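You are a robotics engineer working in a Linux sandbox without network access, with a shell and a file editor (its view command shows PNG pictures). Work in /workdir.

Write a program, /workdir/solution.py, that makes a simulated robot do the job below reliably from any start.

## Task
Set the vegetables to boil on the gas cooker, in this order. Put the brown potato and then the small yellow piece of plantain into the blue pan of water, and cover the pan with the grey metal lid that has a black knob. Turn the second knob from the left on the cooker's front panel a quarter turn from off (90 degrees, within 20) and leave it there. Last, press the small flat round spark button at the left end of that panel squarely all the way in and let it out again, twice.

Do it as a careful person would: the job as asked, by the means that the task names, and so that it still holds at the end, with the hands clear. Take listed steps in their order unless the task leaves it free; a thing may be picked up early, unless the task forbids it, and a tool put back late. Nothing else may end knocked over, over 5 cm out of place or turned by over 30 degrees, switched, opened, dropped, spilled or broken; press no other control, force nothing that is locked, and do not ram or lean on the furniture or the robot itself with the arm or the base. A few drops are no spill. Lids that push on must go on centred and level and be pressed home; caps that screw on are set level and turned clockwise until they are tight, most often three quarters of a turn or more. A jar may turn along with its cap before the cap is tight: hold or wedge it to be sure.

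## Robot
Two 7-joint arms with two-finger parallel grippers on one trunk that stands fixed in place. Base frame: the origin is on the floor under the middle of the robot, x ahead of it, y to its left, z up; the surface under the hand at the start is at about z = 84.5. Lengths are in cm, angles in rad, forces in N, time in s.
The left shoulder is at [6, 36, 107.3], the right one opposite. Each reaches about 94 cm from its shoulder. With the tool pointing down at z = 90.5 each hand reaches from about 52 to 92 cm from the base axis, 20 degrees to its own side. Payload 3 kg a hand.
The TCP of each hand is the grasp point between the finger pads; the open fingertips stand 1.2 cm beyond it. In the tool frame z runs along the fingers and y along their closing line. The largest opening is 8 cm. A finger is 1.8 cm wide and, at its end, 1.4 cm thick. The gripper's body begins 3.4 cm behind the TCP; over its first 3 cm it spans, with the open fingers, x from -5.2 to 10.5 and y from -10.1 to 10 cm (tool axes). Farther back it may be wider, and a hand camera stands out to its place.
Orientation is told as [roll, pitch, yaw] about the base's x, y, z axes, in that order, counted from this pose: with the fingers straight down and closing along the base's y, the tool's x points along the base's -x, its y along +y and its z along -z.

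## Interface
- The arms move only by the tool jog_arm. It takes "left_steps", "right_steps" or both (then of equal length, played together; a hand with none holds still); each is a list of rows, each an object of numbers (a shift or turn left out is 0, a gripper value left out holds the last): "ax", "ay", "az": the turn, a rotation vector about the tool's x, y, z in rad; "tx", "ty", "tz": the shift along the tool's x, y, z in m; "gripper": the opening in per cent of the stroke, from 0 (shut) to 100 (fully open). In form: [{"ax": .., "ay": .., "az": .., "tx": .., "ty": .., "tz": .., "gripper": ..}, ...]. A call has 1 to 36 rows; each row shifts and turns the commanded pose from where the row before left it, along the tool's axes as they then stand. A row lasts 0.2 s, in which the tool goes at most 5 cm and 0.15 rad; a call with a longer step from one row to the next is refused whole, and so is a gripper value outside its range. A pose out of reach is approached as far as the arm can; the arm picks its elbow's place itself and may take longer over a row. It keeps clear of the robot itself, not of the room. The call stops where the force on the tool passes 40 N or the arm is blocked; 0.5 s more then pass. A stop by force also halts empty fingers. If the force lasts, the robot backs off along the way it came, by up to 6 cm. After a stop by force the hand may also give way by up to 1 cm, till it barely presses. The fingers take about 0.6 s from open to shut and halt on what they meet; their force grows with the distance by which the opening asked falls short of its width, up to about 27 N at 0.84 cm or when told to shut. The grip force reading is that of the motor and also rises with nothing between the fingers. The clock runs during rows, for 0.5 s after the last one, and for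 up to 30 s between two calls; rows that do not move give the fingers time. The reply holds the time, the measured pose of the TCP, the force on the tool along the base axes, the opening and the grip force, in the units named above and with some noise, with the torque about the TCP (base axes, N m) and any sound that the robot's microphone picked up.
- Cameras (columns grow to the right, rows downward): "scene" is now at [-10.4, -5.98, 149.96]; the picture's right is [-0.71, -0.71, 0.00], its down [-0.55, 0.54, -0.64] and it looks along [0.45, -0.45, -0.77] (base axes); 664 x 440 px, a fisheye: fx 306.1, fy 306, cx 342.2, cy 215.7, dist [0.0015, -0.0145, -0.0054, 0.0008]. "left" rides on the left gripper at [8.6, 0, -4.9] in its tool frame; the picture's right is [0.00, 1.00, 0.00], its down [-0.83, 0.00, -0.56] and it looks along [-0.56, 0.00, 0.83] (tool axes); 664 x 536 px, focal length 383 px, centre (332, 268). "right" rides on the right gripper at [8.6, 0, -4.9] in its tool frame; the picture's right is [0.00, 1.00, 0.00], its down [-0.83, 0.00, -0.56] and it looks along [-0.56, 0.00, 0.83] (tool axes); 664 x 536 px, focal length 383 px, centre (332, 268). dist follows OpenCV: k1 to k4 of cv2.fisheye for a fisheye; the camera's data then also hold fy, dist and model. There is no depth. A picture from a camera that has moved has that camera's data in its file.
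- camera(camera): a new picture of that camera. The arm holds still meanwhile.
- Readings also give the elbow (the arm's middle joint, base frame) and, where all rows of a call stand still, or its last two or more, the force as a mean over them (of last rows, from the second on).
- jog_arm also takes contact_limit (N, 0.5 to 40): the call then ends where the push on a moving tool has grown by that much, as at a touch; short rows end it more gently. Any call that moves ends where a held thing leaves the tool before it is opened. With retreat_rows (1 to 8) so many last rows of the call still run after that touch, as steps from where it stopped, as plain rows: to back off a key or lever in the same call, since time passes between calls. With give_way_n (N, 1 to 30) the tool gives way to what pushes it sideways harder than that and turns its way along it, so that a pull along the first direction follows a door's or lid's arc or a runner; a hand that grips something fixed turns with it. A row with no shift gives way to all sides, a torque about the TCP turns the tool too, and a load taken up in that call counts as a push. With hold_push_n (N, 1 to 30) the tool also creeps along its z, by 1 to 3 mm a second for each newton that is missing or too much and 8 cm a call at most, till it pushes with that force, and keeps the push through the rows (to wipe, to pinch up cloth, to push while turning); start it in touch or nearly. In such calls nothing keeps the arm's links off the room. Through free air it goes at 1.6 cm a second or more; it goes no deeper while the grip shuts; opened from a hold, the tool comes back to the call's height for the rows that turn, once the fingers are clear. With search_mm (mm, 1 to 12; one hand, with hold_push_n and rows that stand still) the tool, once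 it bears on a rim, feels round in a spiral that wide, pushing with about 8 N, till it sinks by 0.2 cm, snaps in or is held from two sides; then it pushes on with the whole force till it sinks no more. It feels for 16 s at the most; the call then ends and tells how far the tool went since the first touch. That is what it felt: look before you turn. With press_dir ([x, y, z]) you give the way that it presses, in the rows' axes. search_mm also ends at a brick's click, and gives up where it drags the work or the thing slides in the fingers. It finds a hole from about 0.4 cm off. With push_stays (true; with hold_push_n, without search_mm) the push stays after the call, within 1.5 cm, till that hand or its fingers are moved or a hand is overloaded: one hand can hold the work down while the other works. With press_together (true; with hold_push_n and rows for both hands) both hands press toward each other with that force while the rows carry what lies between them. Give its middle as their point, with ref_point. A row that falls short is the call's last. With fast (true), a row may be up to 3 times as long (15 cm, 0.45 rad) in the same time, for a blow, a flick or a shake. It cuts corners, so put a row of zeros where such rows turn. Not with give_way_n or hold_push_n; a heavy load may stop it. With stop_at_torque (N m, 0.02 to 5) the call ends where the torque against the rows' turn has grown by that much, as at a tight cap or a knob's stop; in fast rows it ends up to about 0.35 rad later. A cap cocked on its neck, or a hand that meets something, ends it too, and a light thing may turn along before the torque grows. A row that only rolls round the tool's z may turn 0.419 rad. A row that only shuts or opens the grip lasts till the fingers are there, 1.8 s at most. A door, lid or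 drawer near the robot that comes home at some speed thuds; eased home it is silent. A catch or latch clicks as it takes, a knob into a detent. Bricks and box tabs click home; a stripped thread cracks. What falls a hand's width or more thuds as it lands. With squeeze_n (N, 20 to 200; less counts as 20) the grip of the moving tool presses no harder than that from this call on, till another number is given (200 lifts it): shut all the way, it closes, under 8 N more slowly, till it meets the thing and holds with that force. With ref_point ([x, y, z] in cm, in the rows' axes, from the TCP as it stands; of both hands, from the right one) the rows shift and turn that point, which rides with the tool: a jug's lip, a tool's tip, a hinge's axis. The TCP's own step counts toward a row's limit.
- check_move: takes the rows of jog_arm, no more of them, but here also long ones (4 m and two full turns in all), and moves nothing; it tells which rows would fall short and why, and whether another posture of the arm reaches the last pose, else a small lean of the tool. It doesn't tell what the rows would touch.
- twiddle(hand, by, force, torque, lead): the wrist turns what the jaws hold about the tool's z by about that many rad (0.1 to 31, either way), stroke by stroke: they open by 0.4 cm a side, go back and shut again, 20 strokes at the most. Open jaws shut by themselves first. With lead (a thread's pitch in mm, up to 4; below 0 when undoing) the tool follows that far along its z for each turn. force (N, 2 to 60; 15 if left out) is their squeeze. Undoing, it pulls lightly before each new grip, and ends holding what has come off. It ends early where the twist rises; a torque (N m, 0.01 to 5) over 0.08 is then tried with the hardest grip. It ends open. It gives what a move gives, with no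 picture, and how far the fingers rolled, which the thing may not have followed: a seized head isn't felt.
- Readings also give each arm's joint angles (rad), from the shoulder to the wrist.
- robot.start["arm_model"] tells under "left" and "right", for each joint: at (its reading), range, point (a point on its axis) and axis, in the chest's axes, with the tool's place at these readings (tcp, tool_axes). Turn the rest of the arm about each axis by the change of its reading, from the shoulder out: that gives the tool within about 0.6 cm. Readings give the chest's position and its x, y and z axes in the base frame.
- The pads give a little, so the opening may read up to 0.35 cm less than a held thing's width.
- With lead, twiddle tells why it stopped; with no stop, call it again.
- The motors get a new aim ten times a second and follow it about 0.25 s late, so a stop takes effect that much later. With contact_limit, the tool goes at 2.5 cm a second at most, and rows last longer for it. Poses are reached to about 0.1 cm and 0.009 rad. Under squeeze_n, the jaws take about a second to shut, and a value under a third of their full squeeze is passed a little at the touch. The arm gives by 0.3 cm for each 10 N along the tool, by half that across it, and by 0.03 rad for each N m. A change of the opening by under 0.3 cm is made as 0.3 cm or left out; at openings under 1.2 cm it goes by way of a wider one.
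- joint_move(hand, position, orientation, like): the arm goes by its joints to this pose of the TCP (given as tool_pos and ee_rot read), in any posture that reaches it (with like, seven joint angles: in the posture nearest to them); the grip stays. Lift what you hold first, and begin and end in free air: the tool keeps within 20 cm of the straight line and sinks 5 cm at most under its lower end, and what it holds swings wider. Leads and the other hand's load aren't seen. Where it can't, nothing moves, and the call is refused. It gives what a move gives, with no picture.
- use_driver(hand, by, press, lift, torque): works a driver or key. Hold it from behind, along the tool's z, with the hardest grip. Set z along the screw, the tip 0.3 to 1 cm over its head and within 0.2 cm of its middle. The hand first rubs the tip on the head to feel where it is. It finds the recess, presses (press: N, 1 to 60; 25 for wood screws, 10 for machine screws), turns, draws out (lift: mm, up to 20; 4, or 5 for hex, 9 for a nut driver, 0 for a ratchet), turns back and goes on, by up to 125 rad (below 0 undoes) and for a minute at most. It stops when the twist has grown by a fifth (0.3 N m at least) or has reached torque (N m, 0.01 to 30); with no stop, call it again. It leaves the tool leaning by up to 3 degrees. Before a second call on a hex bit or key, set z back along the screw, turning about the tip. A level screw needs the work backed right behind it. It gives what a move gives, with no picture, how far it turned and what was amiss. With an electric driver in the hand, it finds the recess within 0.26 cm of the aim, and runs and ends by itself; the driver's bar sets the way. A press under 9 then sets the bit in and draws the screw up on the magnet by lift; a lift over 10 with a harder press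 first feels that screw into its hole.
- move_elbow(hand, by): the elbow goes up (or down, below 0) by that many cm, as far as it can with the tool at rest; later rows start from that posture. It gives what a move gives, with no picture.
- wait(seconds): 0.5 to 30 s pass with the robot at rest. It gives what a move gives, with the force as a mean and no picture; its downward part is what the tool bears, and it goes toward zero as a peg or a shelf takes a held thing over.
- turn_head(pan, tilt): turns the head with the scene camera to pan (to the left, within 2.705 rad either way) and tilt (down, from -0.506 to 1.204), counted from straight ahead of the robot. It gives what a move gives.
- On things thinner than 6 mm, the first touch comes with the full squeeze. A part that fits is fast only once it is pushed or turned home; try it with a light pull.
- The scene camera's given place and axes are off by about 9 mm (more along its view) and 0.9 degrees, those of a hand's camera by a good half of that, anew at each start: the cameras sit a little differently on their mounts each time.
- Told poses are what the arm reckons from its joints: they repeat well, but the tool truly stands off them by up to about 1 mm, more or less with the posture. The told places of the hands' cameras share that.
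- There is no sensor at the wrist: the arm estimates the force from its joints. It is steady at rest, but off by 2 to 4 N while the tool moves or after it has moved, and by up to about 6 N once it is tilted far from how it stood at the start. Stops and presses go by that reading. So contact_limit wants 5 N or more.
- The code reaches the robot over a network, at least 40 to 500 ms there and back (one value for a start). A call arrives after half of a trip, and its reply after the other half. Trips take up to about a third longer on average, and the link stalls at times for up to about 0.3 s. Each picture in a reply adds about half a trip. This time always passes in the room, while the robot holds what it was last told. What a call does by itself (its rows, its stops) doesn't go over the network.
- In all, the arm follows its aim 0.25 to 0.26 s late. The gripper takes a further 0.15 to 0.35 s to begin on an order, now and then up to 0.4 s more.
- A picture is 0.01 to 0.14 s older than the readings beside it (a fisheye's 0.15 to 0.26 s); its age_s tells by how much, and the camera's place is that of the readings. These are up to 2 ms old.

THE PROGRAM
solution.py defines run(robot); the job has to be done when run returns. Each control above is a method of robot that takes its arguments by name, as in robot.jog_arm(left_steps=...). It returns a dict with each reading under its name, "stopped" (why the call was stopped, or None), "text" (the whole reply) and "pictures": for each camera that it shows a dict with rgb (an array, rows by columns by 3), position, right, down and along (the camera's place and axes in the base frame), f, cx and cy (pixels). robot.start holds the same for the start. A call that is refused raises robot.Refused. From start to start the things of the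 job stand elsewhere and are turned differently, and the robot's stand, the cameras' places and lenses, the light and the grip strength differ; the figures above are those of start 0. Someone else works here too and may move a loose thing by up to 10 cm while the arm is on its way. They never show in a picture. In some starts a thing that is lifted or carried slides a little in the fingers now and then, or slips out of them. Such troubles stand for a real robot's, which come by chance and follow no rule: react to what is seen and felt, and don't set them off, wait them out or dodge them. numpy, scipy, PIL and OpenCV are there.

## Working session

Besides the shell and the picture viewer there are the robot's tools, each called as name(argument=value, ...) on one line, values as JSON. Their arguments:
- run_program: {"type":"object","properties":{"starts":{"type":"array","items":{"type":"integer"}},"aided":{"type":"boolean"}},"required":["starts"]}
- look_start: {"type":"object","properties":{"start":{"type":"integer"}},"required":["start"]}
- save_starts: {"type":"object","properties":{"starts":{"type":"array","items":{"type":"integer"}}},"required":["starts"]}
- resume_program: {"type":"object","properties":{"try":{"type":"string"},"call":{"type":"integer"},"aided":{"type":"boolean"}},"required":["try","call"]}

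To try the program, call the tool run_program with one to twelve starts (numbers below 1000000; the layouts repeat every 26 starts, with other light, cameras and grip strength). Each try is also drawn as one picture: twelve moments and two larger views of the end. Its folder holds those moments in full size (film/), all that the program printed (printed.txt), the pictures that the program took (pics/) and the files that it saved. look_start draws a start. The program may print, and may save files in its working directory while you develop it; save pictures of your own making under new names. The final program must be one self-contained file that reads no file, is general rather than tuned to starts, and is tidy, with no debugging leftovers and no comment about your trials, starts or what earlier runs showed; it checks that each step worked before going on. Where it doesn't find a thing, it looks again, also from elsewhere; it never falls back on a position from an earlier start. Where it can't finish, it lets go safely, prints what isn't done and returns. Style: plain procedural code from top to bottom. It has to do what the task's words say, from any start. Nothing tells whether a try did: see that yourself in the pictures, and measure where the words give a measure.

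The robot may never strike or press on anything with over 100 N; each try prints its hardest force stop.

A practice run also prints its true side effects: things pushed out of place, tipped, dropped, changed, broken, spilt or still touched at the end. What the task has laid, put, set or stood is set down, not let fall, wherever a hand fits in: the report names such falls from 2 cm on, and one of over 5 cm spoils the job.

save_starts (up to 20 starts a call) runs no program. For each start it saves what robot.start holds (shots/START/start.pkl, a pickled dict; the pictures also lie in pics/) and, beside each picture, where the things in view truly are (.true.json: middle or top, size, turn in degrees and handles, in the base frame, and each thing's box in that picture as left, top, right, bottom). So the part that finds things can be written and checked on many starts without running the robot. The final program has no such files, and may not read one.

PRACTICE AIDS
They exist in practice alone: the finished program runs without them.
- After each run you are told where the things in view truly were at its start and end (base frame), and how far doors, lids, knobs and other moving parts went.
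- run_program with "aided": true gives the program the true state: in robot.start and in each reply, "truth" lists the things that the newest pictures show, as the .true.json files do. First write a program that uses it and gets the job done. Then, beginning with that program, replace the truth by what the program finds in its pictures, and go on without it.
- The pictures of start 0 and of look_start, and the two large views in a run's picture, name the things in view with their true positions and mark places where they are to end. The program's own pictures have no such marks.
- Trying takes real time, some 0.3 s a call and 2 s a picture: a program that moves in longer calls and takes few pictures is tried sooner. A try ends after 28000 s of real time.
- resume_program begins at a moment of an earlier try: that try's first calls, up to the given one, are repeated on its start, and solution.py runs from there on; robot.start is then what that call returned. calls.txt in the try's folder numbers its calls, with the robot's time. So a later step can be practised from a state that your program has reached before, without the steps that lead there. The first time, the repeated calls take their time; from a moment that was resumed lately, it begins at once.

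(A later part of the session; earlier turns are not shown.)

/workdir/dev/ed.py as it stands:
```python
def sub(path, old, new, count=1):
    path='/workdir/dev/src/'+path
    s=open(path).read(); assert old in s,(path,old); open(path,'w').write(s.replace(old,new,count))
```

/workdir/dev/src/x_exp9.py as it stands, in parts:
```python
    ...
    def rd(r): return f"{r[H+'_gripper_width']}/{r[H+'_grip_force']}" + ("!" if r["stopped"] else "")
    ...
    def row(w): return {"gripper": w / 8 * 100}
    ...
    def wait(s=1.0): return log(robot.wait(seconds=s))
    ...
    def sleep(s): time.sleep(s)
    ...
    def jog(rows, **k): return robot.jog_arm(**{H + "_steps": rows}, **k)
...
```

```bash
cd /workdir/dev; cat src/d1_cam.py src/d2_hob.py src/d3_things.py
```

```text
# ---------------------------------------------------------------- the hands' cameras

CAMERA_PLACE = np.array([8.6, 0.0, -4.9])     # in the tool's frame, as are its right, down and along
CAMERA_AXES = np.array([(0.0, 1.0, 0.0), (-0.8269, 0.0, -0.5623), (-0.5623, 0.0, 0.8269)]).T
MOUNT_PLAY = np.array([0.3, 0.3, 0.6, 0.006, 0.006, 0.006])

# Two outer edges of an open finger's black tip, from end to end in the tool's frame.
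FINGER_EDGES = np.array([((0.88, 4.98, 0.65), (0.88, 4.98, -0.65)), ((0.65, 4.78, -0.62), (-0.55, 4.78, -0.62))])


def remounted(picture, position, axes, mount):
    """The picture as taken from a camera pose that is shifted and turned a little in its own axes."""
    return dict(picture, position=position + axes @ mount[:3], axes=axes @ turn(mount[3:]))


def project(picture, points):
    """The columns and rows at which points show; far outside the picture for points behind the camera."""
    local = (points - picture["position"]) @ picture["axes"]
    slopes = np.where(local[..., 2:] > 1, local[..., :2] / np.maximum(local[..., 2:], 1), 50)
    return picture["f"] * slopes + [picture["cx"] - 0.5, picture["cy"] - 0.5]


def sight_lines(picture, pixels):
    slopes = (pixels - np.array([picture["cx"] - 0.5, picture["cy"] - 0.5])) / picture["f"]
    return np.concatenate([slopes, np.ones_like(slopes[..., :1])], -1) @ picture["axes"].T


def on_level(picture, lines, z):
    """Where lines of sight meet a height; very far off for those that don't go down."""
    return picture["position"] + lines * (z - picture["position"][2]) / np.minimum(lines[..., 2:], -1e-3)


def level_grid(middle, half, step):
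    """A square table of points round a middle, with x along its rows and y along its columns."""
    offsets = np.arange(-half, half + step / 2, step)
    return middle + np.stack([*np.meshgrid(offsets, offsets), np.zeros((len(offsets),) * 2)], -1)


def values_at(image, pixels):
    """An image's values at a table of columns and rows, with NaN outside it."""
    return cv2.remap(image, pixels.astype(np.float32), None, cv2.INTER_LINEAR, borderValue=(np.nan,) * 4)


def steepest_rise(profiles, offsets):
    """For each row of values: the offset at which it rises most steeply, and that slope."""
    slopes = gaussian_filter1d(np.nan_to_num(np.gradient(profiles, offsets, axis=1)), 2, axis=1)
    return offsets[slopes.argmax(1)], slopes.max(1)


def camera_mount(picture):
    """How a hand's camera is shifted and turned on its mount, from the open fingers in its picture."""
    grey = gaussian_filter(picture["rgb"].mean(2, dtype=np.float32), 0.7)
    edges = np.array([np.linspace(*edge * [1, side, 1], 40)[::side] for side in (-1, 1) for edge in FINGER_EDGES])
    points, ahead = edges.reshape(-1, 3), np.gradient(edges, axis=1).reshape(-1, 3)

    def outline(mount, shifts=0.0):
        view = remounted(picture, CAMERA_PLACE, CAMERA_AXES, mount)
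        pixels = project(view, points - shifts)
        return pixels, unit(project(view, points - shifts + ahead) - pixels)[..., ::-1] * [1, -1]

    shifts = np.array(list(itertools.product(*[np.arange(-1.2, 1.21, 0.1)] * 2, np.arange(-2.4, 2.41, 0.2))))
    pixels, normals = outline(np.zeros(6), (shifts @ CAMERA_AXES.T)[:, None])
    contrast = values_at(grey, pixels + 4 * normals) - values_at(grey, pixels - 4 * normals)
    mount = np.r_[shifts[np.nan_to_num(np.clip(contrast, -50, 80), nan=30).mean(1).argmax()], 0, 0, 0]
    for span in (8, 3):
        pixels, normals = outline(mount)
        offsets = np.arange(-span, span + 0.1, 0.2)
        found, slope = steepest_rise(values_at(grey, pixels[:, None] + offsets[:, None] * normals[:, None]), offsets)
        seen = pixels + found[:, None] * normals
        mount = least_squares(lambda x: np.r_[dot(seen - outline(x)[0], normals)[slope > 10] / 0.4, x / MOUNT_PLAY],
                              mount, loss="soft_l1", x_scale=MOUNT_PLAY).x
    return mount


def develop(picture, mount, opening=OPEN):
    """Adds the camera's true pose to a picture, and its red, green and blue on a scale of ratios of light."""
    smooth = cv2.GaussianBlur(picture["rgb"].astype(np.float32), (0, 0), 0.8)
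    tones = np.log((smooth + 6) / (280 - smooth))
    fingers = round(170 + 21 * (OPEN - opening))
    tones[385:, :fingers] = tones[385:, -fingers:] = np.nan
    axes = np.stack([picture["right"], picture["down"], picture["along"]], 1)
    return remounted(dict(picture, tones=tones), np.array(picture["position"]), axes, mount)


def snap(world, hand):
    picture, mounts = world["robot"].camera(camera=hand)["pictures"][hand], world["mounts"][hand]
    if finger_gap(world, hand) > OPEN - 0.05 and len(mounts) < 7:
        mounts.append(camera_mount(picture))
    return develop(picture, np.median(mounts, axis=0), finger_gap(world, hand))
# ---------------------------------------------------------------- seeing the cooker

HOB = np.array([29.85, -5.3, 87.35])          # the middle of the pan supports
KNOB, BUTTON = np.array([0.0, 0.0, 79.8]), np.array([0.4, 15.3, 79.7])
PANEL_IN, PANEL_UP, PANEL_LEFT = np.array([(0.976, 0.0, -0.22), (0.22, 0.0, 0.976), (0.0, 1.0, 0.0)])
KNOB_STEP, KNOB_TOP, MARK_RADIUS = 8.0, 1.75, 1.21


def support_bars():
    """The black bars of the pan supports, as pairs of level points from the hob's middle."""
    bars = []
    for burner in itertools.product((-11.45, 11.45), (-11.75, 11.75)):
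        for u, v in itertools.product((-1, 0, 1), repeat=2):
            rim = np.array([u * (10.8 if u * burner[0] > 0 else 11.45), v * 10.9])
            if u and v:
                bars += [(burner + rim, burner + rim * share) for share in ((0.37, 0.37), (0, 1), (1, 0))]
            elif u or v:
                bars.append((burner + rim, burner + rim * 0.21))
    return np.array(bars)


def match_hob(picture, middle, half, step, yaws):
    """The best match of the pan supports round a place, facing the robot: its score, middle and yaw."""
    grid = level_grid(at_height(middle, HOB[2]), half + 33, step)
    light = values_at(picture["tones"].mean(2), project(picture, grid))
    disc = cv2.getStructuringElement(cv2.MORPH_ELLIPSE, (int(0.8 / step) * 2 + 1,) * 2)
    ridges = np.minimum(cv2.morphologyEx(np.nan_to_num(light), cv2.MORPH_BLACKHAT, disc), 0.6) * np.isfinite(light)
    size, matches = round(33 / step), []
    places = grid[size:-size, size:-size]
    for yaw in yaws:
        pattern = np.zeros((2 * size + 1,) * 2, np.uint8)
        bars = (support_bars() @ turn(yaw * UP)[:2, :2].T / step + size) * 16
        cv2.polylines(pattern, np.round(bars).astype(np.int32), False, 255, 1, cv2.LINE_AA, shift=4)
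        pattern = gaussian_filter(pattern / np.float32(255), 0.3 / step)
        pattern -= gaussian_filter(pattern, 1.0 / step)
        scores = cv2.matchTemplate(ridges, pattern / np.maximum(pattern, 0).sum(), cv2.TM_CCORR)
        scores *= unit(places[..., :2]) @ heading(yaw)[:2] > 0.6
        matches.append((scores.max(), places.reshape(-1, 3)[scores.argmax()], yaw))
    return max(matches, key=lambda match: match[0])


def find_hob(picture):
    """How well a picture shows the hob, with the origin and the axes that it gives to the cooker's frame."""
    _, middle, yaw = match_hob(picture, picture["position"], 85, 0.4, np.radians(np.arange(-90, 90, 2)))
    score, middle, yaw = match_hob(picture, middle, 1.5, 0.1, yaw + np.radians(np.arange(-2, 2, 0.25)))
    return score, middle - turn(yaw * UP) @ HOB, turn(yaw * UP)


def red_mark(world, picture, top):
    """The column and row of the red mark near the middle of a knob's top, or None."""
    pixels = project(picture, to_base(world, top + level_grid(0, 3.2, 0.04)[..., :2] @ [PANEL_LEFT, PANEL_UP]))
    red, green, blue = np.moveaxis(values_at(np.log(picture["rgb"] + np.float32(6)), pixels), -1, 0)
    redness = cv2.morphologyEx(np.nan_to_num(red - np.maximum(green, blue)), cv2.MORPH_TOPHAT, np.ones((13, 13)))
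    redness = gaussian_filter(redness, 1.5)
    patches = label(redness > redness.max() / 2)[0]
    mark = patches == patches.flat[redness.argmax()]
    return pixels[mark].mean(0) if redness.max() > 0.2 and 60 < mark.sum() < 280 else None


def read_panel(world, picture):
    """Sets the cooker's frame right by the first and third knobs; gives the second one's angle, or None."""
    tops = KNOB - KNOB_TOP * PANEL_IN + KNOB_STEP * np.outer((1, -1, 0), PANEL_LEFT)
    marks = [red_mark(world, picture, top) for top in tops]
    if any(mark is None for mark in marks):
        return None

    def frame(x):
        return dict(origin=to_base(world, x[:3]), axes=world["axes"] @ turn(x[3] * UP))

    def misfits(x):
        pointers = np.array([PANEL_UP, PANEL_UP, np.cos(x[4]) * PANEL_UP - np.sin(x[4]) * PANEL_LEFT])
        return np.r_[(project(picture, to_base(frame(x), tops + MARK_RADIUS * pointers)) - marks).ravel(), 4 * x[2]]

    fit = least_squares(misfits, [0, 0, 0, 0, np.pi / 3])
    if np.abs(fit.fun).max() > 4:
        return None
    world.update(frame(fit.x * [1, 1, 0, 1, 1]))
    return fit.x[4]
# ---------------------------------------------------------------- seeing the loose things

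PAN_RADIUS, PAN_RIM, LID_KNOB_RISE = 6.9, 96.1, 4.1
WIDTH = {"potato": 5.6, "plantain": 3.7, "lid": 3.2}       # the lid is known by its knob

# The height of a thing's middle on a worktop, a radius within it, one beyond it and its least contrast in tint.
LOOKS = {"potato": (91.2, 1.6, 5.4, 0.3), "plantain": (89.9, 0.9, 3.1, 0.6), "lid": (91.7, 0.9, 2.5, 1.2)}
RISE = {"potato": 0.7, "plantain": -0.2, "lid": 0.1}        # of a thing's middle over that of its outlines
AROUND = heading(np.linspace(0, 2 * np.pi, 72, endpoint=False))


def tint(world, picture, name):
    """An image that is high where a picture has the colour of a thing; the orange floor is blanked."""
    red, green, blue = np.moveaxis(picture["tones"], -1, 0)
    if name == "lid":
        return -(red + green + blue) / 3
    lines = sight_lines(picture, np.moveaxis(np.indices(red.shape)[::-1], 0, -1))
    counter, hob = (to_cooker(world, on_level(picture, lines, z)) for z in (COUNTER_TOP, 84))
    worktop = (counter[..., 0] > -1) & (counter[..., 1] > 27) | (hob[..., 0] > 3) & (np.abs(hob[..., 1] + 5) < 24)
    if name == "plantain":
        return np.minimum(green - blue, 0.75 * (red - blue)) * worktop
    return (red - blue) * (worktop & (green - (red + blue) / 2 < 0.25))


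def view_grid(picture, z, step):
    """The points of a level table that show in a picture, with their columns and rows."""
    aim = on_level(picture, picture["axes"][:, 2], z)
    grid = level_grid(aim, min(1.1 * np.linalg.norm(aim - picture["position"]), 50), step)
    return grid, project(picture, grid)


def glimpse(world, picture, name, near=None):
    """The place over a worktop where a patch of a thing's colour and size stands out most, or None.

    If a place is given, patches count the more the nearer they are to it.
    """
    height, inner, outer, least = LOOKS[name]
    grid, pixels = view_grid(picture, height if near is None else near[2], 0.25)
    scale = picture["f"] / np.linalg.norm(grid - picture["position"], axis=-1, keepdims=True)
    image = cv2.GaussianBlur(tint(world, picture, name), (0, 0), 1.5)
    inside, outside = (np.array([values_at(image, pixels + radius * scale * way[:2]) for way in AROUND[::4]])
                       for radius in (inner, outer))
    contrasts = np.sort(np.minimum(inside - outside, 1.8), axis=0)
    scores = np.nan_to_num(contrasts[1:5].mean(0) - 0.1 * np.ptp(inside, axis=0)) * np.isfinite(contrasts[10])
    local = to_cooker(world, grid)
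    scores *= (scores > least) & (box_distance(local * [1, 1, 0.5], WORKTOPS) < 0) & (box_distance(local, FURNITURE) > 0)
    if near is not None:
        scores /= 10 + np.linalg.norm(grid - near, axis=-1)
    return grid.reshape(-1, 3)[scores.argmax()] if scores.any() else None


def sight(world, picture, name, near):
    """Where a thing's middle shows at the height of a place, with its outline if all of it shows; or None."""
    place = glimpse(world, picture, name, near)
    if place is None:
        return None
    image, (_, inner, outer, _) = tint(world, picture, name), LOOKS[name]
    radii = np.arange(inner, outer, 0.03)
    for _ in range(2):
        line = unit(place - picture["position"])
        across = unit(np.cross(picture["axes"][:, 1], line))
        ways = AROUND[:, :2] @ np.array([across, np.cross(line, across)])
        profiles = values_at(image, project(picture, place + radii[:, None] * ways[:, None]))
        if np.isnan(profiles[:, len(radii) // 2]).any():
            return dict(place=place, outline=None, eye=picture["position"])
        low, high = np.nanpercentile(profiles[:, -8:], 70), np.percentile(profiles[:, :4], 15)
        within = np.clip((profiles - low) / (high - low), 0.3, 0.7)
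        extent = median_filter(steepest_rise(-within, radii)[0], 5, mode="wrap")
        middle = 2 / 3 * extent ** 3 @ ways / (extent ** 2).sum()
        place = on_level(picture, place + middle - picture["position"], near[2])
    return dict(place=place, outline=extent[:, None] * ways - middle, eye=picture["position"])


def widths_and_slants(place, sightings):
    """A thing's width along each level heading, and how far from opposite the fingers would touch it there."""
    rises, spans = [], []
    for seen in sightings:
        line = seen["place"] - seen["eye"]
        rises.append(-AROUND @ line / line[2])
        outline = seen["outline"] * (place[2] - seen["eye"][2]) / line[2]
        spans.append(np.ptp(outline @ unit(AROUND + rises[-1][:, None] * UP).T, axis=0))
    spans, rise = gaussian_filter1d(spans, 2, mode="wrap"), np.mean(rises, axis=0)
    upward = ((rises - rise) * spans).sum(0) / ((rises - rise) ** 2).sum(0)
    widths = spans.mean(0) - upward * rise
    sideways = (np.roll(widths, 1) - np.roll(widths, -1)) * len(AROUND) / (4 * np.pi)
    return widths, np.hypot(upward, sideways) / widths


def measure(name, sightings):
    """A thing's place, and the heading to close along if that matters, from three sightings that agree; or None."""
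    eyes = np.array([seen["eye"] for seen in sightings])
    lines = unit(np.array([seen["place"] for seen in sightings]) - eyes)
    across = np.eye(3) - lines[:, :, None] * lines[:, None]
    place = np.linalg.solve(across.sum(0), np.einsum("nij,nj->i", across, eyes))
    misfit = np.linalg.norm(np.cross(lines, place - eyes), axis=1).max()
    widths, slants = widths_and_slants(place, sightings)
    if misfit > 0.7 or not 85 < place[2] < 103 or not 0.65 < widths.min() / WIDTH[name] < 1.3:
        return None
    closing = None
    if name == "potato":
        closing = 2 * np.pi * (slants + 0.15 * widths).argmin() / len(AROUND)
    elif name == "plantain" and widths.min() < WIDTH[name] - 0.35:
        closing = 2 * np.pi * widths.argmin() / len(AROUND) + np.pi / 2
    return dict(place=place + RISE[name] * UP, closing=closing)


def pan_rim(picture):
    """The middle of the pan's blue rim, or None where it doesn't show."""
    grid, pixels = view_grid(picture, PAN_RIM, 0.15)
    blue = picture["tones"][..., 2] - picture["tones"][..., 0]
    level = np.nan_to_num(np.clip(values_at(blue, pixels), 0, 0.6))
    rings = (cv2.dilate(level, np.ones((3, 3))), PAN_RADIUS + 0.1), (-level, PAN_RADIUS - 0.7)
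    scores = sum(np.roll(image, -np.round(radius / 0.15 * way[1::-1]).astype(int), (0, 1))
                 for way in AROUND[::2] for image, radius in rings)
    place = grid.reshape(-1, 3)[scores.argmax()]
    radii = PAN_RADIUS + np.arange(-0.9, 0.7, 0.02)
    extent, slope = steepest_rise(values_at(blue, project(picture, place + radii[:, None] * AROUND[:, None])), radii)
    edge = (place + extent[:, None] * AROUND)[:, :2]
    fit = least_squares(lambda x: np.where(slope > 0.8, np.linalg.norm(edge - x, axis=1) - PAN_RADIUS, 1), place[:2],
                        loss="cauchy", f_scale=0.1)
    return at_height(fit.x, PAN_RIM) if (np.abs(fit.fun) < 0.2).sum() > 26 else None


def pan_handle(pictures, rim):
    """The heading of the pan's handle: a bright stem and then a black bar."""
    ways = heading(np.radians(np.arange(0, 360, 2.0)))[:, None]
    spine, scores = rim - 0.8 * UP + np.arange(8.5, 20, 0.5)[:, None] * ways, 0
    for picture in pictures:
        light = np.array([values_at(picture["tones"].mean(2), project(picture, spine + side * np.cross(UP, ways)))
                          for side in (-1.6, -0.7, 0, 0.7, 1.6)])
        contrasts = np.minimum(light[0], light[4]) - light[1:4].mean(0)
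        contrasts[:, :4] = light[1:4, :, :2].max((0, 2))[:, None] - light[1:4, :, 4:8].mean(0) - 0.5
        scores += np.nan_to_num(np.clip(contrasts, -0.6, 1.0)).sum(1)
    return ways[gaussian_filter1d(scores, 1, mode="wrap").argmax(), 0]


def knob_from_aside(picture, place):
    """Whether a picture from low down is black at a place, as the lid's knob is, and bright where the lid would be."""
    knob, lid = (values_at(picture["tones"].mean(2), project(picture, place + radius * AROUND[None] - drop * UP))
                 for radius, drop in ((1.0, 0.0), (4.5, 2.2)))
    return unit(picture["position"] - place)[2] < 0.68 and np.nanpercentile(lid, 40) - np.percentile(knob, 75) > 0.8


def plantain_in_hand(world, hand):
    position, axes = tool_pose(world, hand)
    picture = snap(world, hand)
    pixels = project(picture, position + level_grid(0, 0.7, 0.1) @ picture["axes"].T + 0.8 * axes[:, 2])
    red, green, blue = np.median(values_at(picture["tones"], pixels), axis=(0, 1))
    return green - blue > 0.8 and green - (red + blue) / 2 > 0.1
```

```bash
cd /workdir/dev; cat src/e_ways.py src/z_debug.py; cat ev.sh; cat mk.sh; ls /workdir /workdir/runs | tail -30
```

```text
# ---------------------------------------------------------------- ways to take and place things

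# Radius and height over the thing's place of the upright cylinders that cover it.
SHAPES = {"potato": ((3.7, 2.9),), "plantain": ((1.9, 1.5),), "pan": ((7.1, 0.0),), "lid": ((8.3, -2.0), (1.6, 0.6))}
HANDLE_REACH, LID_RADIUS = 20.0, 8.3
APPROACH_GAP = {"potato": 8.0, "plantain": 6.0, "lid": 5.5}


def hand_axes(closing, pitch=0.0, roll=0.0):
    """Fingers down and closing along a heading, then leant about that line and across it."""
    return turn(UP * (closing - np.pi / 2)) @ TOOL_DOWN @ turn([0, pitch, 0]) @ turn([roll, 0, 0])


def bearing(hand, point):
    offset = point - SHOULDER * MIRROR[hand]
    return np.arctan2(offset[1], offset[0])


def leanings(hand, point, closing, pitches):
    """Tool axes that close along a heading and lean back toward the hand's shoulder, with their pitch."""
    side = np.sign(heading(bearing(hand, point)) @ hand_axes(closing)[:, 0])
    return [(hand_axes(closing, side * pitch), pitch) for pitch in np.radians(pitches)]


def viewing_pose(eye, target, down):
    """The tool pose that has its camera at the eye, aimed at the target, with the picture's down toward `down`."""
    along = unit(target - eye)
    right = unit(np.cross(down, along))
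    axes = np.stack([right, np.cross(along, right), along], 1) @ CAMERA_AXES.T
    return eye - axes @ CAMERA_PLACE, axes


def top_views(target, hands, spread=6.0):
    """Ways to see a place from three sides above it or, with no spread, just once."""
    ways = []
    for hand in hands:
        outward = bearing(hand, target)
        for height, back in itertools.product((19, 16), (0, 4, 8, 12)):
            for angle in outward + np.radians(range(0, 360, 45)):
                eye = target + height * UP - back * heading(outward)
                poses = [viewing_pose(eye + shift, target + 0.6 * shift - heading(angle), -heading(angle))
                         for shift in spread * heading(angle + np.radians([60, -60, 180]))]
                ways.append(dict(hand=hand, poses=poses if spread else poses[:1], cost=0.5 * (back + 19 - height)))
    return ways


def panel_views(world, target, hands):
    ways = []
    for hand in hands:
        for rise in np.radians([35, 45, 55]):
            for side in np.radians([0, -20, 20]):
                eye = target + 21 * world["axes"] @ (np.sin(rise) * UP - np.cos(rise) * heading(side))
                for down in (UP, -UP):
                    ways.append(dict(hand=hand, poses=[viewing_pose(eye, target, down)], cost=3 * rise + 3 * abs(side)))
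    return ways


def vegetable_grips(world, name, hands):
    thing, ways = world["things"][name], []
    for hand in hands:
        outward = bearing(hand, thing["place"])
        spare, shorts = (0.0, (0.0, 0.7, 1.3)) if name == "potato" else (0.95, (0.0,))
        if thing.get("closing") is not None:
            turns = np.radians([0, -15, 15, -30, 30, -45, 45, -65, 65, 90])
            closings = [(thing["closing"] + t + flip, abs(t)) for t in turns for flip in (0, np.pi)]
        else:
            closings = [(outward + t, 0.0) for t in np.radians(range(0, 360, 30))]
        for closing, askew in closings:
            for axes, pitch in leanings(hand, thing["place"], closing, (0, 10, 20, 30, 38, 46, 54)):
                for short in shorts:
                    grip = backed((thing["place"], axes), spare + short)
                    lifted = shifted(grip, 6 * UP - 4 * np.sin(pitch) * heading(outward))
                    ways.append(dict(hand=hand, poses=[backed(grip, 9), grip, lifted], firm=not short and askew < 0.3,
                                     cost=7 * askew ** 2 + 4 * pitch ** 2 + 2 * pitch + 6 * short))
    return ways


def nearer_spots(world, hand, place):
    """Level shifts from a place to spots on the counter nearer to a hand's shoulder, with their costs."""
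    shifts = []
    for u, v in itertools.product(range(8, 36, 3), (34, 37, 40)):
        shift = to_base(world, (u, v, place[2])) - place
        gain = -shift @ heading(bearing(hand, place))
        crowding = sum(max(10 - apart(place + shift, thing["place"]), 0) for thing in world["things"].values())
        if gain > 3:
            shifts.append((shift, crowding + 0.2 * np.linalg.norm(shift) - 0.5 * min(gain, 14)))
    return shifts


def pan_drops(world, name, hands):
    """Ways to lower a vegetable into the pan, off its middle, till the hand is just over the rim."""
    rim, ways = world["things"]["pan"]["place"], []
    for hand in hands:
        for closing in np.radians(range(0, 360, 20)):
            for side in (-1, 1):
                spot = rim + side * (2.0 if name == "potato" else 3.0) * heading(closing + np.pi / 2)
                crowding = sum(3 * max(5.0 - apart(spot, place), 0) for place in world["in pan"].values())
                for axes, pitch in leanings(hand, spot, closing, (0, 6, 12, 18, 24)):
                    low = (spot - (3.2 * np.cos(pitch) - 2.9 * np.sin(pitch)) * UP, axes)
                    ways.append(dict(hand=hand, poses=[(spot + 6.5 * UP, axes), low], cost=14 * pitch + crowding))
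    return ways


def lid_slides(world):
    """Level shifts that bring the lid out from under the pan's handle, shortest first."""
    knob, pan = world["things"]["lid"]["place"], world["things"]["pan"]
    rim = pan["place"]
    tip = rim + HANDLE_REACH * pan.get("handle", 0)
    slides = np.array([np.zeros(3)] + [length * heading(angle) for length in (2, 3.5, 5, 6.5)
                                       for angle in np.radians(range(0, 360, 15))])
    body, handle = [(*rim[:2], *rim[:2], 7.1, 0, 200)], [(*rim[:2], *tip[:2], 1.3, 0, 200)]
    free = slab_distance(knob + slides, body + handle) > LID_RADIUS + 1.0
    away = slab_distance(knob + slides / 2, body) > min(LID_RADIUS + 1.0, slab_distance(knob, body))
    fitting = slides[free & (away | ~slides.any(1))]
    return fitting if len(fitting) and knob[2] < PAN_RIM else slides[:1]


def lid_ways(world, name):
    knob, rim, ways = world["things"][name]["place"], world["things"]["pan"]["place"], []
    for hand in HANDS:
        outward = heading(bearing(hand, knob))
        slide = min(lid_slides(world), key=lambda slide: np.linalg.norm(slide) + 1.5 * slide @ outward)
        for closing, short in itertools.product(np.radians(np.arange(0, 360, 7.5)), (0.3, 0.7)):
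            for axes, pitch in leanings(hand, knob, closing, (0, 8, 14, 19, 24, 29, 35, 42)):
                grip = (knob + short * UP, axes)
                free = shifted(grip, 1.2 * UP + slide)
                high, over = ((at_height(place, PAN_RIM + 6.2 + short), axes) for place in (free[0], rim))
                poses = [backed(grip, 8), grip, shifted(grip, 1.2 * UP), free, high, over,
                         shifted(over, -3.5 * UP), backed(over, 1.0)]
                ways.append(dict(hand=hand, poses=poses, cost=8 * pitch ** 2 + 3 * pitch + 6 * (short - 0.3)))
    return ways


def panel_axes(world, roll, pitch=0.0, swing=0.0):
    """Fingers into the panel and closing level, rolled clockwise, then leant about and across the closing line."""
    inward, left = world["axes"] @ PANEL_IN, world["axes"][:, 1]
    square = np.stack([np.cross(left, inward), left, inward], 1)
    return square @ turn([0, 0, roll]) @ turn([0, pitch, 0]) @ turn([swing, 0, 0])


def panel_leans(world):
    """Small turns that raise a hand at the panel or swing it sideways, with their angles."""
    inward, left = world["axes"] @ PANEL_IN, world["axes"][:, 1]
    return [(np.eye(3), 0.0)] + [(turn(lean * turn(inward * side) @ left), lean)
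                                 for lean in np.radians([6, 10, 14, 19, 25]) for side in np.radians(range(-90, 91, 30))]


def knob_ways(world, now, by):
    inward, ways = world["axes"] @ PANEL_IN, []
    for hand in HANDS:
        for lean, angle in panel_leans(world):
            middle = to_base(world, KNOB) - (1.6 + 1.6 * angle) * inward
            for flip in (0, np.pi):
                arc = [(middle, lean @ panel_axes(world, now + flip + share * by)) for share in (0, 0.5, 1)]
                before, after = (shifted(backed(pose, 2.4), 12 * (inward @ pose[1][:, 0]) * pose[1][:, 0])
                                 for pose in (arc[0], arc[-1]))
                ways.append(dict(hand=hand, poses=[before, *arc, after], cost=25 * angle ** 2 + 4 * angle))
    return ways


def button_ways(world):
    inward, ways = world["axes"] @ PANEL_IN, []
    for hand in HANDS:
        for roll in np.radians(range(0, 360, 20)):
            for pitch in np.radians([0, -10, 10, -20, 20, -30, 30]):
                axes = panel_axes(world, roll, pitch)
                touch = (to_base(world, BUTTON) - 1.2 * axes[:, 2], axes)
                poses = [shifted(touch, depth * inward) for depth in (-3, -0.6, 0.4)]
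                ways.append(dict(hand=hand, poses=poses, cost=30 * pitch ** 2 + 6 * abs(pitch)))
    return ways




import pickle, sys, time, traceback
_plain_run = run
_DEBUG = {"shots": [], "log": None, "world": None, "skip": set()}
def _say(*a):
    if _DEBUG["log"] is None: _DEBUG["log"] = open("log.txt", "w")
    print(*a, file=_DEBUG["log"], flush=True)
def _stack():
    return ">".join(f.name for f in traceback.extract_stack() if f.filename.endswith("solution.py") and not f.name.startswith(("_", "<")) and f.name not in ("run", "call", "traced"))
class _Spy:
    def __init__(self, robot): self._r = robot; self.start = robot.start; self.Refused = robot.Refused; self.n = 0; self.h = "left"
    def __getattr__(self, name):
        def call(**k):
            w = _DEBUG["world"]
            try: r = getattr(self._r, name)(**k)
            except self.Refused as e: _say("  REFUSED", name, _stack(), e, k.get("hand"), np.round(k.get("like", 0), 2).tolist(), [joints(w, h).round(2).tolist() for h in HANDS]); raise
            self.n += 1
            if name == "camera":
                c = k["camera"]; p = r["pictures"][c]
                state = {x: w.get(x) for x in ("origin", "axes", "mounts")}; state["things"] = {n: dict(t) for n, t in w["things"].items()}
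                _DEBUG["shots"].append(dict(n=self.n, tag=_stack(), hand=c, pic={x: y for x, y in p.items() if x != "rgb"}, png=cv2.imencode(".png", p["rgb"])[1], truth=r.get("truth"), state=state,
                                            r={x: y for x, y in w["readings"].items() if x not in ("pictures", "truth", "text")}))
                _say(self.n, "pic", len(_DEBUG["shots"]) - 1, c, _stack())
            else:
                h = k.get("hand") or ("left" if "left_steps" in k else "right" if "right_steps" in k else self.h); self.h = h
                heard = [l for l in r["text"].split("\n") if l.startswith("heard")]
                tcp = np.round(to_cooker(w, np.array(r[h + "_tool_pos"])), 1).tolist() if "origin" in w else r[h + "_tool_pos"]
                _say(self.n, "t%.0f" % r["time"], name[:5], h[0], _stack().split(">", 1)[-1], tcp, "w", r[h + "_gripper_width"], r[h + "_grip_force"], "F", r[h + "_contact_force"], *heard, "STOP " + r["stopped"][:110] if r["stopped"] else "")
            return r
        return call
def _trace(name):
    f = globals()[name]
    def traced(*a, **k):
        t = time.process_time(); out = f(*a, **k); w = _DEBUG["world"]
        def short(x):
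            if isinstance(x, dict): return {n: short(v) for n, v in x.items() if n in ("hand", "cost", "total", "place", "closing", "score", "misfit", "firm", "potato", "plantain")}
            if isinstance(x, (list, tuple)): return [short(v) for v in x]
            if isinstance(x, np.ndarray) and x.shape == (3,) and x[2] > 50 and "origin" in w: return np.round(to_cooker(w, x), 2).tolist()
            if isinstance(x, np.ndarray): return np.round(x, 2).tolist()
            return round(float(x), 2) if isinstance(x, (float, np.floating)) else x
        _say("   =", name, *[x for x in a if isinstance(x, str)], "->", short(out), "cpu %.1f" % (time.process_time() - t)); return out
    globals()[name] = traced
for _n in "reach measure glimpse sight still_there pan_rim pan_handle read_panel plantain_in_hand find_hob".split():
    if _n in globals(): _trace(_n)
_plain_survey = survey
def survey(world):
    _DEBUG["world"] = world; _plain_survey(world); _say("   = origin", world["origin"], np.degrees(np.arctan2(world["axes"][1, 0], world["axes"][0, 0])))
def run(robot):
    try: _plain_run(_Spy(robot))
    finally:
        start = {k: v for k, v in robot.start.items()}
        pickle.dump(dict(shots=_DEBUG["shots"], start=start), open("data.pkl", "wb"))
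#!/bin/bash
# unusual events of a run
for d in /workdir/runs/$1_start*; do L=$d/log.txt; echo "== $(basename $d) joint $(grep -c ' joint ' $L) pics $(grep -c ' pic ' $L) measures $(grep -c '= measure' $L) takes $(grep -c 'take>set_fingers.*w [0-9.]* 2\|close_gently \[' $L) $(tail -1 $d/printed.txt | cut -c1-80)"; grep "STOP\|REFUSED\|thud\|reach -> None\|measure.* -> None\|sight.* -> None\|read_panel -> None\|-> False\|search>" $L | grep -v "move_lid>carry>jog.*as much as was asked\| joint .*search>" | sed 's/the commanded pose is now.*//; s/stopped in //' | cut -c1-${2:-210} | head -${3:-12}; done
#!/bin/bash
cd /workdir/dev/src
out=/workdir/solution.py
for f in "$@"; do cat $f; echo; echo; done | cat -s > /dev/null
python - "$@" <<'P'
import sys
open('/workdir/solution.py','w').write("\n\n\n".join(open(f).read().strip("\n") for f in sys.argv[1:])+"\n")
P
python -m pyflakes $out 2>/dev/null || python -m py_compile $out
076_start7
076_start8
077_start3
078_start3
079_start3
080_start3
081_start3
082_start3
083_start3
084_start3
085_start3
086_start3
087_start3
088_start3
089_start3
090_start3
091_start3
092_start3
093_start3
094_start3
095_start3
096_start3
097_start3
098_start3
099_start3
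100_start3
101_start3
102_start3
103_start3
104_start3
```

```bash
cd /workdir/dev; grep -l twiddle src/*.py *.py 2>/dev/null; grep -l twiddle /workdir/runs/*/calls.txt | head; cat src/x_exp9.py; cat queue.txt; ls
```

```text
src/x_exp9.py
/workdir/runs/053_start36/calls.txt
import os, fcntl, time, numpy as np
def run(robot):
    try:
        with open("/workdir/dev/queue.txt", "r+") as f:
            fcntl.flock(f, fcntl.LOCK_EX); L = f.read().split("\n"); v = L[0]; f.seek(0); f.truncate(); f.write("\n".join(L[1:]))
    except Exception as e:
        print("no queue", e); return
    H = "right" if robot.start["right_gripper_width"] < 7 else "left"
    def rd(r): return f"{r[H+'_gripper_width']}/{r[H+'_grip_force']}" + ("!" if r["stopped"] else "")
    T = [robot.start["time"]]; out = [v, "=>"]
    def log(r): out.append(f"{r['time']-T[0]:.1f}s {rd(r)};"); T[0] = r["time"]; return r
    def row(w): return {"gripper": w / 8 * 100}
    def g(*ws, **k): return log(robot.jog_arm(**{H + "_steps": [row(w) if w is not None else {} for w in ws]}, **k))
    def wait(s=1.0): return log(robot.wait(seconds=s))
    def tw(**k):
        r = log(robot.twiddle(hand=H, **k)); out.append(r["text"][:300].replace("\n", "|")); return r
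    def sleep(s): time.sleep(s)
    def y(d): return log(robot.jog_arm(**{H + "_steps": [{"ty": d / 300}] * 3}))
    def ga(w, **k): return log(robot.jog_arm(**{H + "_steps": [dict(row(w), tz=-0.001)]}, **k))
    def film(n):
        for i in range(n):
            r = robot.camera(camera=H)
            pass
    def jog(rows, **k): return robot.jog_arm(**{H + "_steps": rows}, **k)
    def cycles(n, pre, ask, lift=True, seed=0, **k):
        rng = np.random.default_rng(seed); roll = 0; side = 0
        for i in range(n):
            if pre: jog([row(pre)], **k)
            time.sleep(rng.uniform(0, 0.1))
            r = jog([row(ask)], **k); a = f"{r[H+'_gripper_width']:.2f}/{r[H+'_grip_force']:.0f}"
            if not r["stopped"] and lift:
                r2 = jog([{"tz": -0.01}] * 3 + [{"tx": 0.015}] * 2 + [{"tx": -0.015}] * 2 + [{"tz": 0.01}] * 3)
            else: r2 = robot.wait(seconds=0.8)
            bad = r["stopped"] or r2["stopped"] or r[H+'_grip_force'] > 15 or r2[H+'_grip_force'] < 0.8
            out.append(a + (f"({rd(r)} {rd(r2)})" if bad else ""))
            if r["stopped"] or r2["stopped"] or r[H+'_grip_force'] > 15: out.append(f"KICK at {i}"); return
            jog([row(5.0)])
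            new = rng.uniform(-0.5, 0.5); d = rng.uniform(0, 0.3) * (-1 if side > 0 else 1); side += d
            jog([{"az": (new - roll) / 4}] * 4 + [{"ty": d / 100}]); roll = new
    def flick(n, ask, pre=3.85, seed=0):
        rng = np.random.default_rng(seed); res = []
        for i in range(n):
            jog([row(pre)]); time.sleep(rng.uniform(0, 0.1))
            r = jog([row(ask)])
            r2 = jog([{"tz": -0.002}] * 5 + [{"tz": 0.002}] * 5)
            if r2["stopped"]:
                jog([{"tz": (r2[H + "_tool_pos"][2] - r[H + "_tool_pos"][2]) / 100}])
            res.append(f"{r[H+'_gripper_width']:.2f}/{r[H+'_grip_force']:.0f}" + "!" * bool(r["stopped"]) + "?" * bool(r2["stopped"]))
            if max(r[H+'_grip_force'], r2[H+'_grip_force']) > 14 or r2[H+'_grip_force'] < 0.6 and i > 0 and (r["stopped"] or r2["stopped"]): out.append(" ".join(res) + " KICK"); return False
        out.append(f"\n z{r[H + '_tool_pos'][2]}: " + " ".join(res)); jog([row(5.0)]); return True
    def dz(d): jog([{"tz": d / 200}] * 2)
    def dx(d): jog([{"tx": d / 200}] * 2)
    def acyc(n, ask, frm=6.0, idle=2.0, seed=0, how="sleep", **k):
        rng = np.random.default_rng(seed); roll = 0; side = 0
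        for i in range(n):
            time.sleep(rng.uniform(0, 0.1))
            if how == "sync": jog([{"tz": -0.001}])
            t = robot.wait(seconds=0.5)["time"] if how == "sync" else 0
            r = jog([dict(row(ask), tz=-0.001)] if how != "sync" else [row(ask)], **k)
            if how == "sync": out.append(f"{r['time']-t:.1f}s")
            if how == "sleep": time.sleep(idle); r2 = robot.wait(seconds=0.5)
            else: r2 = robot.wait(seconds=idle + 0.5)
            out.append(f"{r[H+'_gripper_width']:.1f}>{r2[H+'_gripper_width']:.2f}/{r2[H+'_grip_force']:.0f}" + "!" * bool(r["stopped"]) + "?" * bool(r2["stopped"]))
            if not 1.5 < r2[H+'_grip_force'] < 15: out.append(f"KICK at {i}"); return
            jog([row(frm)])
            new = rng.uniform(-0.3, 0.3); d = rng.uniform(0, 0.25) * (-1 if side > 0 else 1); side += d
            jog([{"az": (new - roll) / 2}] * 2 + [{"ty": d / 100, "tz": 0.001}]); roll = new
    def cyc(n, ask, frm=6.0, seed=0, rollamp=0.0, yamp=0.0, sq=20, **k):
        rng = np.random.default_rng(seed); roll = 0; side = 0; seen = []
        for i in range(n):
            jog([row(frm)], squeeze_n=200)
            new = rng.uniform(-rollamp, rollamp); d = rng.uniform(0, yamp) * (-1 if side > 0 else 1); side += d
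            if rollamp or yamp: jog([{"az": (new - roll) / 2}] * 2 + [{"ty": d / 100}]); roll = new
            time.sleep(rng.uniform(0, 0.1))
            r = jog([row(ask)], squeeze_n=sq); r2 = robot.wait(seconds=1.0)
            seen.append(f"{r2[H+'_gripper_width']:.2f}/{r2[H+'_grip_force']:.0f}" + "!" * bool(r["stopped"]))
            if not 1.5 < r2[H+'_grip_force'] < 15: out.append(f"{seen[:2]} {seen[-3:]} stops {sum('!' in x for x in seen)} KICK at {i} roll {roll:.2f} d {d:.2f}"); return False
        out.append(f"{seen[:2]} {seen[-2:]} stops {sum('!' in x for x in seen)} none in {n};"); return True
    def wedge(n, ask, seed=0, yamp=0.0):
        rng = np.random.default_rng(seed)
        for i in range(n):
            jog([row(3.9)]); jog([row(5.0)]); d = rng.uniform(-yamp, yamp)
            jog([{"tz": -0.008, "ty": d / 300}] * 3); jog([row(ask)])
            r0 = robot.wait(seconds=0.5)
            r = jog([{"tz": 0.002}] * 12); r2 = robot.wait(seconds=0.8)
            r3 = jog([{"tz": -0.005}] * 3); jog([{"tz": 0.005}] * 3)
            out.append(f"{d:.2f} {rd(r0)} {rd(r)} Fz{r[H+'_contact_force'][2]-r0[H+'_contact_force'][2]:.1f} z{r[H+'_tool_pos'][2]} {rd(r2)} up {rd(r3)};")
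            if r["stopped"] or not 1 < r3[H+'_grip_force'] < 15: return
    exec(v, locals())
    print(*out)
all.sh
ba.py
cal6.pkl
data.py
e1.py
e2.py
e3.py
ed.py
ev.sh
fake.py
gap.py
geo.py
lib.py
map1.py
map2.py
map3.py
mk.sh
parts
potato_hull.npy
queue.txt
r1.py
r2.py
r3.py
sheet.py
shots.py
src
strip.py
t1.py
t10.py
t11.py
t12.py
t13.py
t13b.py
t14.py
t15.py
t16.py
t17.py
t18.py
t19.py
t2.py
t20.py
t21.py
t22.py
t23.py
t24.py
t25.py
t26.py
t3.py
t4.py
t5.py
t6.py
t7.py
t8.py
t9.py
tab.py
v1.py
v10.py
v11.py
v12.py
v13.py
v14.py
v2.py
v3.py
v4.py
v5.py
v6.py
v7.py
v8.py
v9.py
```

```bash
cd /workdir/runs; cat 053_start36/printed.txt | cut -c1-1500; for i in 050 051 052 054 055 056; do echo; cat ${i}_*/printed.txt | cut -c1-500; done
```

```text
tw(by=-0.1, force=4, lead=-0.5); wait(); g(6); g(3.2); wait() => 6.1s 4.59/0.1; time: 53.6|left_tool_pos: [38.59, 36.02, 104.45]|left_ee_rot: [-0.187, 0.182, -0.815]|left_contact_force: [-0.4, 0.0, 0.0]|left_mean force: [-0.45, 0.03, 0.0]|left_torque: [-0.02, -0.11, -0.12]|left_gripper_width: 7.99|left_grip_force: 0.0|left_joint angles: [0.012, -0.499, -0.01, 2.601, -0.005, 1.3 1.9s 4.59/0.1; 1.5s 5.96/0.0; 1.5s 3.22/1.8; 1.9s 3.26/2.3;

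g(3.2); wait(); g(6); g(3.2); wait() => 1.5s 3.22/33.3; 1.9s 3.18/0.5; 1.5s 5.99/0.1; 1.5s 3.18/0.3; 1.9s 3.18/0.8;

sleep(0.13); g(3.2); wait(); g(6); g(3.2); wait() => 2.4s 3.37/10.5; 1.9s 3.37/9.7; 1.4s 5.96/0.1; 2.3s 3.37/9.5; 1.9s 3.37/10.0;

g(3.2, squeeze_n=20); wait(); g(6); g(3.2); wait() => 2.5s 3.37/10.2; 1.9s 3.37/9.7; 1.7s 5.96/0.1; 2.5s 3.37/10.0; 1.9s 3.37/10.2;

-3.11/30(3.18/0) [ask 3.08] y3.00/5 r3.00/4 a3.11/2 [ask 2.96] w3.00/5 -3.00/6 y2.92/10(3.00/1) [ask 2.84] r3.00/7 a2.92/12(2.96/9) w2.96/8 -2.96/9 y2.96/8 r2.85/5 a2.85/5! w2.85/4 -2.55/24!(2.85/2) [ask 2.72] y2.77/2 [ask 2.6] r2.70/4 a2.70/4 w2.55/30(2.37/26) -2.63/2 [ask 2.48] y2.55/5 r2.29/27! a2.52/3 [ask 2.36] w2.44/4 -2.26/30! y2.37/5 r2.18/28! a2.41/3 [ask 2.24] w2.37/5 -2.22/0! [ask 2.12] y2.11/0 [ask 2.0] r2.04/0 [ask 1.88] a1.85/0 [ask 1.76] w1.55/1 [ask 1.64] -1.63/0 [ask 1.52] y1.55

g(3.0); wait(); g(6); g(3.2); g(6) => 2.4s 3.18/9.4; 1.9s 3.18/8.9; 1.7s 5.96/0.1; 1.5s 3.29/3.9; 1.5s 5.99/0.1;

sleep(0.05); g(3.0); wait(); g(6); g(3.2); g(6) => 2.4s 3.18/9.4; 1.9s 3.18/8.9; 1.7s 5.96/0.1; 1.5s 3.29/3.9; 1.5s 5.99/0.1;
```

```bash
cd /workdir/dev; python - <<'P'
from ed import sub
sub('x_exp9.py','''    def wedge(''','''    def lcyc(n, asks, frm=6.0, seed=0, rollamp=0.3, yamp=0.25, lift=True, **k):
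        rng = np.random.default_rng(seed); roll = 0; side = 0
        for i in range(n):
            ask = asks[i % len(asks)]
            time.sleep(rng.uniform(0, 0.1))
            r = jog([row(ask)], **k); r1 = robot.wait(seconds=0.8); r2 = r1
            if lift:
                r2 = jog([{"tz": -0.005}] * 3 + [{"tx": 0.015}] * 1 + [{"tx": -0.015}] * 1)
                jog([{"tz": (r2[H + "_tool_pos"][2] - r[H + "_tool_pos"][2]) / 300 / 0.96}] * 3)
            out.append(f"{ask}:{rd(r)},{r1[H+'_grip_force']},{rd(r2)}")
            if r[H+'_grip_force'] > 15 or r1[H+'_grip_force'] > 15 or r[H+'_gripper_width'] < ask - 0.1: out.append(f"KICK at {i}"); return False
            jog([row(frm)])
            new = rng.uniform(-rollamp, rollamp); d = rng.uniform(0, yamp) * (-1 if side > 0 else 1); side += d
            jog([{"az": (new - roll) / 2}] * 2 + [{"ty": d / 100}]); roll = new
        return True
    def wedge(''')
P
cp src/x_exp9.py /workdir/solution.py; printf '%s\n' 'lcyc(10,[3.62,3.62,3.58,3.58,3.54,3.54,3.54,3.5,3.5,3.5])' 'lcyc(12,[3.54],seed=1)' > queue.txt; grep -n "^90\b\|^ *90[ :.]" /workdir/runs/076_start3/calls.txt | cut -c1-200
```

```text
90:90 146.2 s jog_arm
```

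resume_program(try="076_start3", call=90)

```text
start 3: the program ran to its end; ended at 226 s after 60 calls; force stops 0; side effects: plantain piece broken; picture: runs/105_start3/film.png
truly, at the start (base frame, cm): potato middle [91.8, 27.3, 91.2], turned -35.0 degrees; milk pan middle [72.0, -14.4, 91.9], turned -90.0 degrees; fried plantain piece middle [62.9, 20.9, 89.9], turned -66.0 degrees; pot lid middle [79.5, -31.0, 89.9], turned -90.0 degrees; front left ring knob middle [53.5, -13.7, 79.8], turned to 0.0 degrees (shut 0.0, open 150.0); spark button middle [54.3, 1.6, 79.6], slid to -0.0 (shut 0.0, open 0.3); burner cap middle [72.0, -31.0, 86.3], turned -90.0 degrees; front right ring knob middle [53.5, -21.7, 79.8], turned to 0.0 degrees (shut 0.0, open 150.0); back right ring knob middle [53.5, -29.7, 79.8], turned to 0.0 degrees (shut 0.0, open 150.0); pan support middle [83.5, -31.0, 86.1], turned -90.0 degrees; oven knob middle [53.5, -38.2, 79.8], turned to 0.0 degrees (shut 0.0, open 190.0)
truly, at the end (base frame, cm): potato middle [70.4, -4.3, 90.4], turned -115.0 degrees; milk pan middle [72.0, -14.4, 91.9], turned -90.0 degrees; fried plantain piece middle [63.0, 20.9, 89.9], turned -66.0 degrees; pot lid middle [79.5, -31.0, 89.9], turned -90.0 degrees; front left ring knob middle [53.5, -13.7, 79.8], turned to 0.0 degrees (shut 0.0, open 150.0); spark button middle [54.3, 1.6, 79.6], slid to -0.0 (shut 0.0, open 0.3); back left ring knob middle [53.5, -5.7, 79.8], turned to 0.0 degrees (shut 0.0, open 150.0); pan support middle [83.5, -7.4, 86.1], turned -90.0 degrees; burner cap middle [95.0, -7.4, 86.3], turned -90.0 degrees; dish soap tub middle [106.2, 25.5, 91.8], turned -128.0 degrees; dish sponge middle [106.2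, 25.5, 93.8]; front right ring knob middle [53.5, -21.7, 79.8], turned to 0.0 degrees (shut 0.0, open 150.0)
truly, parts that move: front left ring knob turns from 0 (shut) to 150 (open) degrees: 0 at the start, 0 to 0 on the way, 0 at the end; spark button slides from 0 (shut) to 3 (open) mm: -0 at the start, -0 to -0 on the way, -0 at the end; front right ring knob turns from 0 (shut) to 150 (open) degrees: 0 at the start, 0 to 0 on the way, 0 at the end; back right ring knob turns from 0 (shut) to 150 (open) degrees: 0 at the start, 0 to 0 on the way, 0 at the end; oven knob turns from 0 (shut) to 190 (open) degrees: 0 at the start, 0 to 0 on the way, 0 at the end; back left ring knob turns from 0 (shut) to 150 (open) degrees: 0 at the start, 0 to 0 on the way, 0 at the end
lcyc(10,[3.62,3.62,3.58,3.58,3.54,3.54,3.54,3.5,3.5,3.5]) => 3.62:3.62/1.1,1.1,3.62/1.3 3.62:3.6/0.1,0.0,3.6/0.0 3.58:3.6/0.1,0.1,3.6/0.1 3.58:3.6/0.1,0.1,3.6/0.1 3.54:3.5/0.1,0.1,3.5/0.0 3.54:3.5/0.2,0.1,3.5/0.1 3.54:3.5/0.1,0.1,3.5/0.0 3.5:3.5/0.1,0.1,3.5/0.1 3.5:3.5/0.1,0.2,3.5/0.0 3.5:3.5/0.0,0.1,3.5/0.1
```

resume_program(try="076_start3", call=90)

```text
start 3: the program ran to its end; ended at 242 s after 72 calls; force stops 0; side effects: none; picture: runs/106_start3/film.png
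truly, at the start (base frame, cm): potato middle [91.8, 27.3, 91.2], turned -35.0 degrees; milk pan middle [72.0, -14.4, 91.9], turned -90.0 degrees; fried plantain piece middle [62.9, 20.9, 89.9], turned -66.0 degrees; pot lid middle [79.5, -31.0, 89.9], turned -90.0 degrees; front left ring knob middle [53.5, -13.7, 79.8], turned to 0.0 degrees (shut 0.0, open 150.0); spark button middle [54.3, 1.6, 79.6], slid to -0.0 (shut 0.0, open 0.3); burner cap middle [72.0, -31.0, 86.3], turned -90.0 degrees; front right ring knob middle [53.5, -21.7, 79.8], turned to 0.0 degrees (shut 0.0, open 150.0); back right ring knob middle [53.5, -29.7, 79.8], turned to 0.0 degrees (shut 0.0, open 150.0); pan support middle [83.5, -31.0, 86.1], turned -90.0 degrees; oven knob middle [53.5, -38.2, 79.8], turned to 0.0 degrees (shut 0.0, open 190.0)
truly, at the end (base frame, cm): potato middle [70.4, -4.3, 90.4], turned -115.0 degrees; milk pan middle [72.0, -14.4, 91.9], turned -90.0 degrees; fried plantain piece middle [63.3, 20.8, 89.9], turned -66.0 degrees; pot lid middle [79.5, -31.0, 89.9], turned -90.0 degrees; front left ring knob middle [53.5, -13.7, 79.8], turned to 0.0 degrees (shut 0.0, open 150.0); spark button middle [54.3, 1.6, 79.6], slid to -0.0 (shut 0.0, open 0.3); back left ring knob middle [53.5, -5.7, 79.8], turned to 0.0 degrees (shut 0.0, open 150.0); pan support middle [83.5, -7.4, 86.1], turned -90.0 degrees; burner cap middle [95.0, -7.4, 86.3], turned -90.0 degrees; dish soap tub middle [106.2, 25.5, 91.8], turned -128.0 degrees; dish sponge middle [106.2, 25.5, 93.8]; front right ring knob middle [53.5, -21.7, 79.8], turned to 0.0 degrees (shut 0.0, open 150.0)
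truly, parts that move: front left ring knob turns from 0 (shut) to 150 (open) degrees: 0 at the start, 0 to 0 on the way, 0 at the end; spark button slides from 0 (shut) to 3 (open) mm: -0 at the start, -0 to -0 on the way, -0 at the end; front right ring knob turns from 0 (shut) to 150 (open) degrees: 0 at the start, 0 to 0 on the way, 0 at the end; back right ring knob turns from 0 (shut) to 150 (open) degrees: 0 at the start, 0 to 0 on the way, 0 at the end; oven knob turns from 0 (shut) to 190 (open) degrees: 0 at the start, 0 to 0 on the way, 0 at the end; back left ring knob turns from 0 (shut) to 150 (open) degrees: 0 at the start, 0 to 0 on the way, 0 at the end
lcyc(12,[3.54],seed=1) => 3.54:3.55/2.3!,2.4,3.55/2.4 3.54:3.48/5.0!,4.7,3.48/4.7 3.54:3.46/4.8!,4.5,3.48/4.8 3.54:3.46/4.0!,4.8,3.46/4.9 3.54:3.46/4.5,5.3,3.46/4.4 3.54:3.46/5.0!,4.4,3.46/4.6 3.54:3.46/5.3,4.6,3.46/5.5 3.54:3.46/5.5,5.4,3.46/5.9 3.54:3.48/4.3!,4.7,3.48/4.4 3.54:3.46/4.7,4.6,3.46/4.5 3.54:3.46/5.0!,4.9,3.46/5.0 3.54:3.48/4.7!,5.0,3.48/4.9
```

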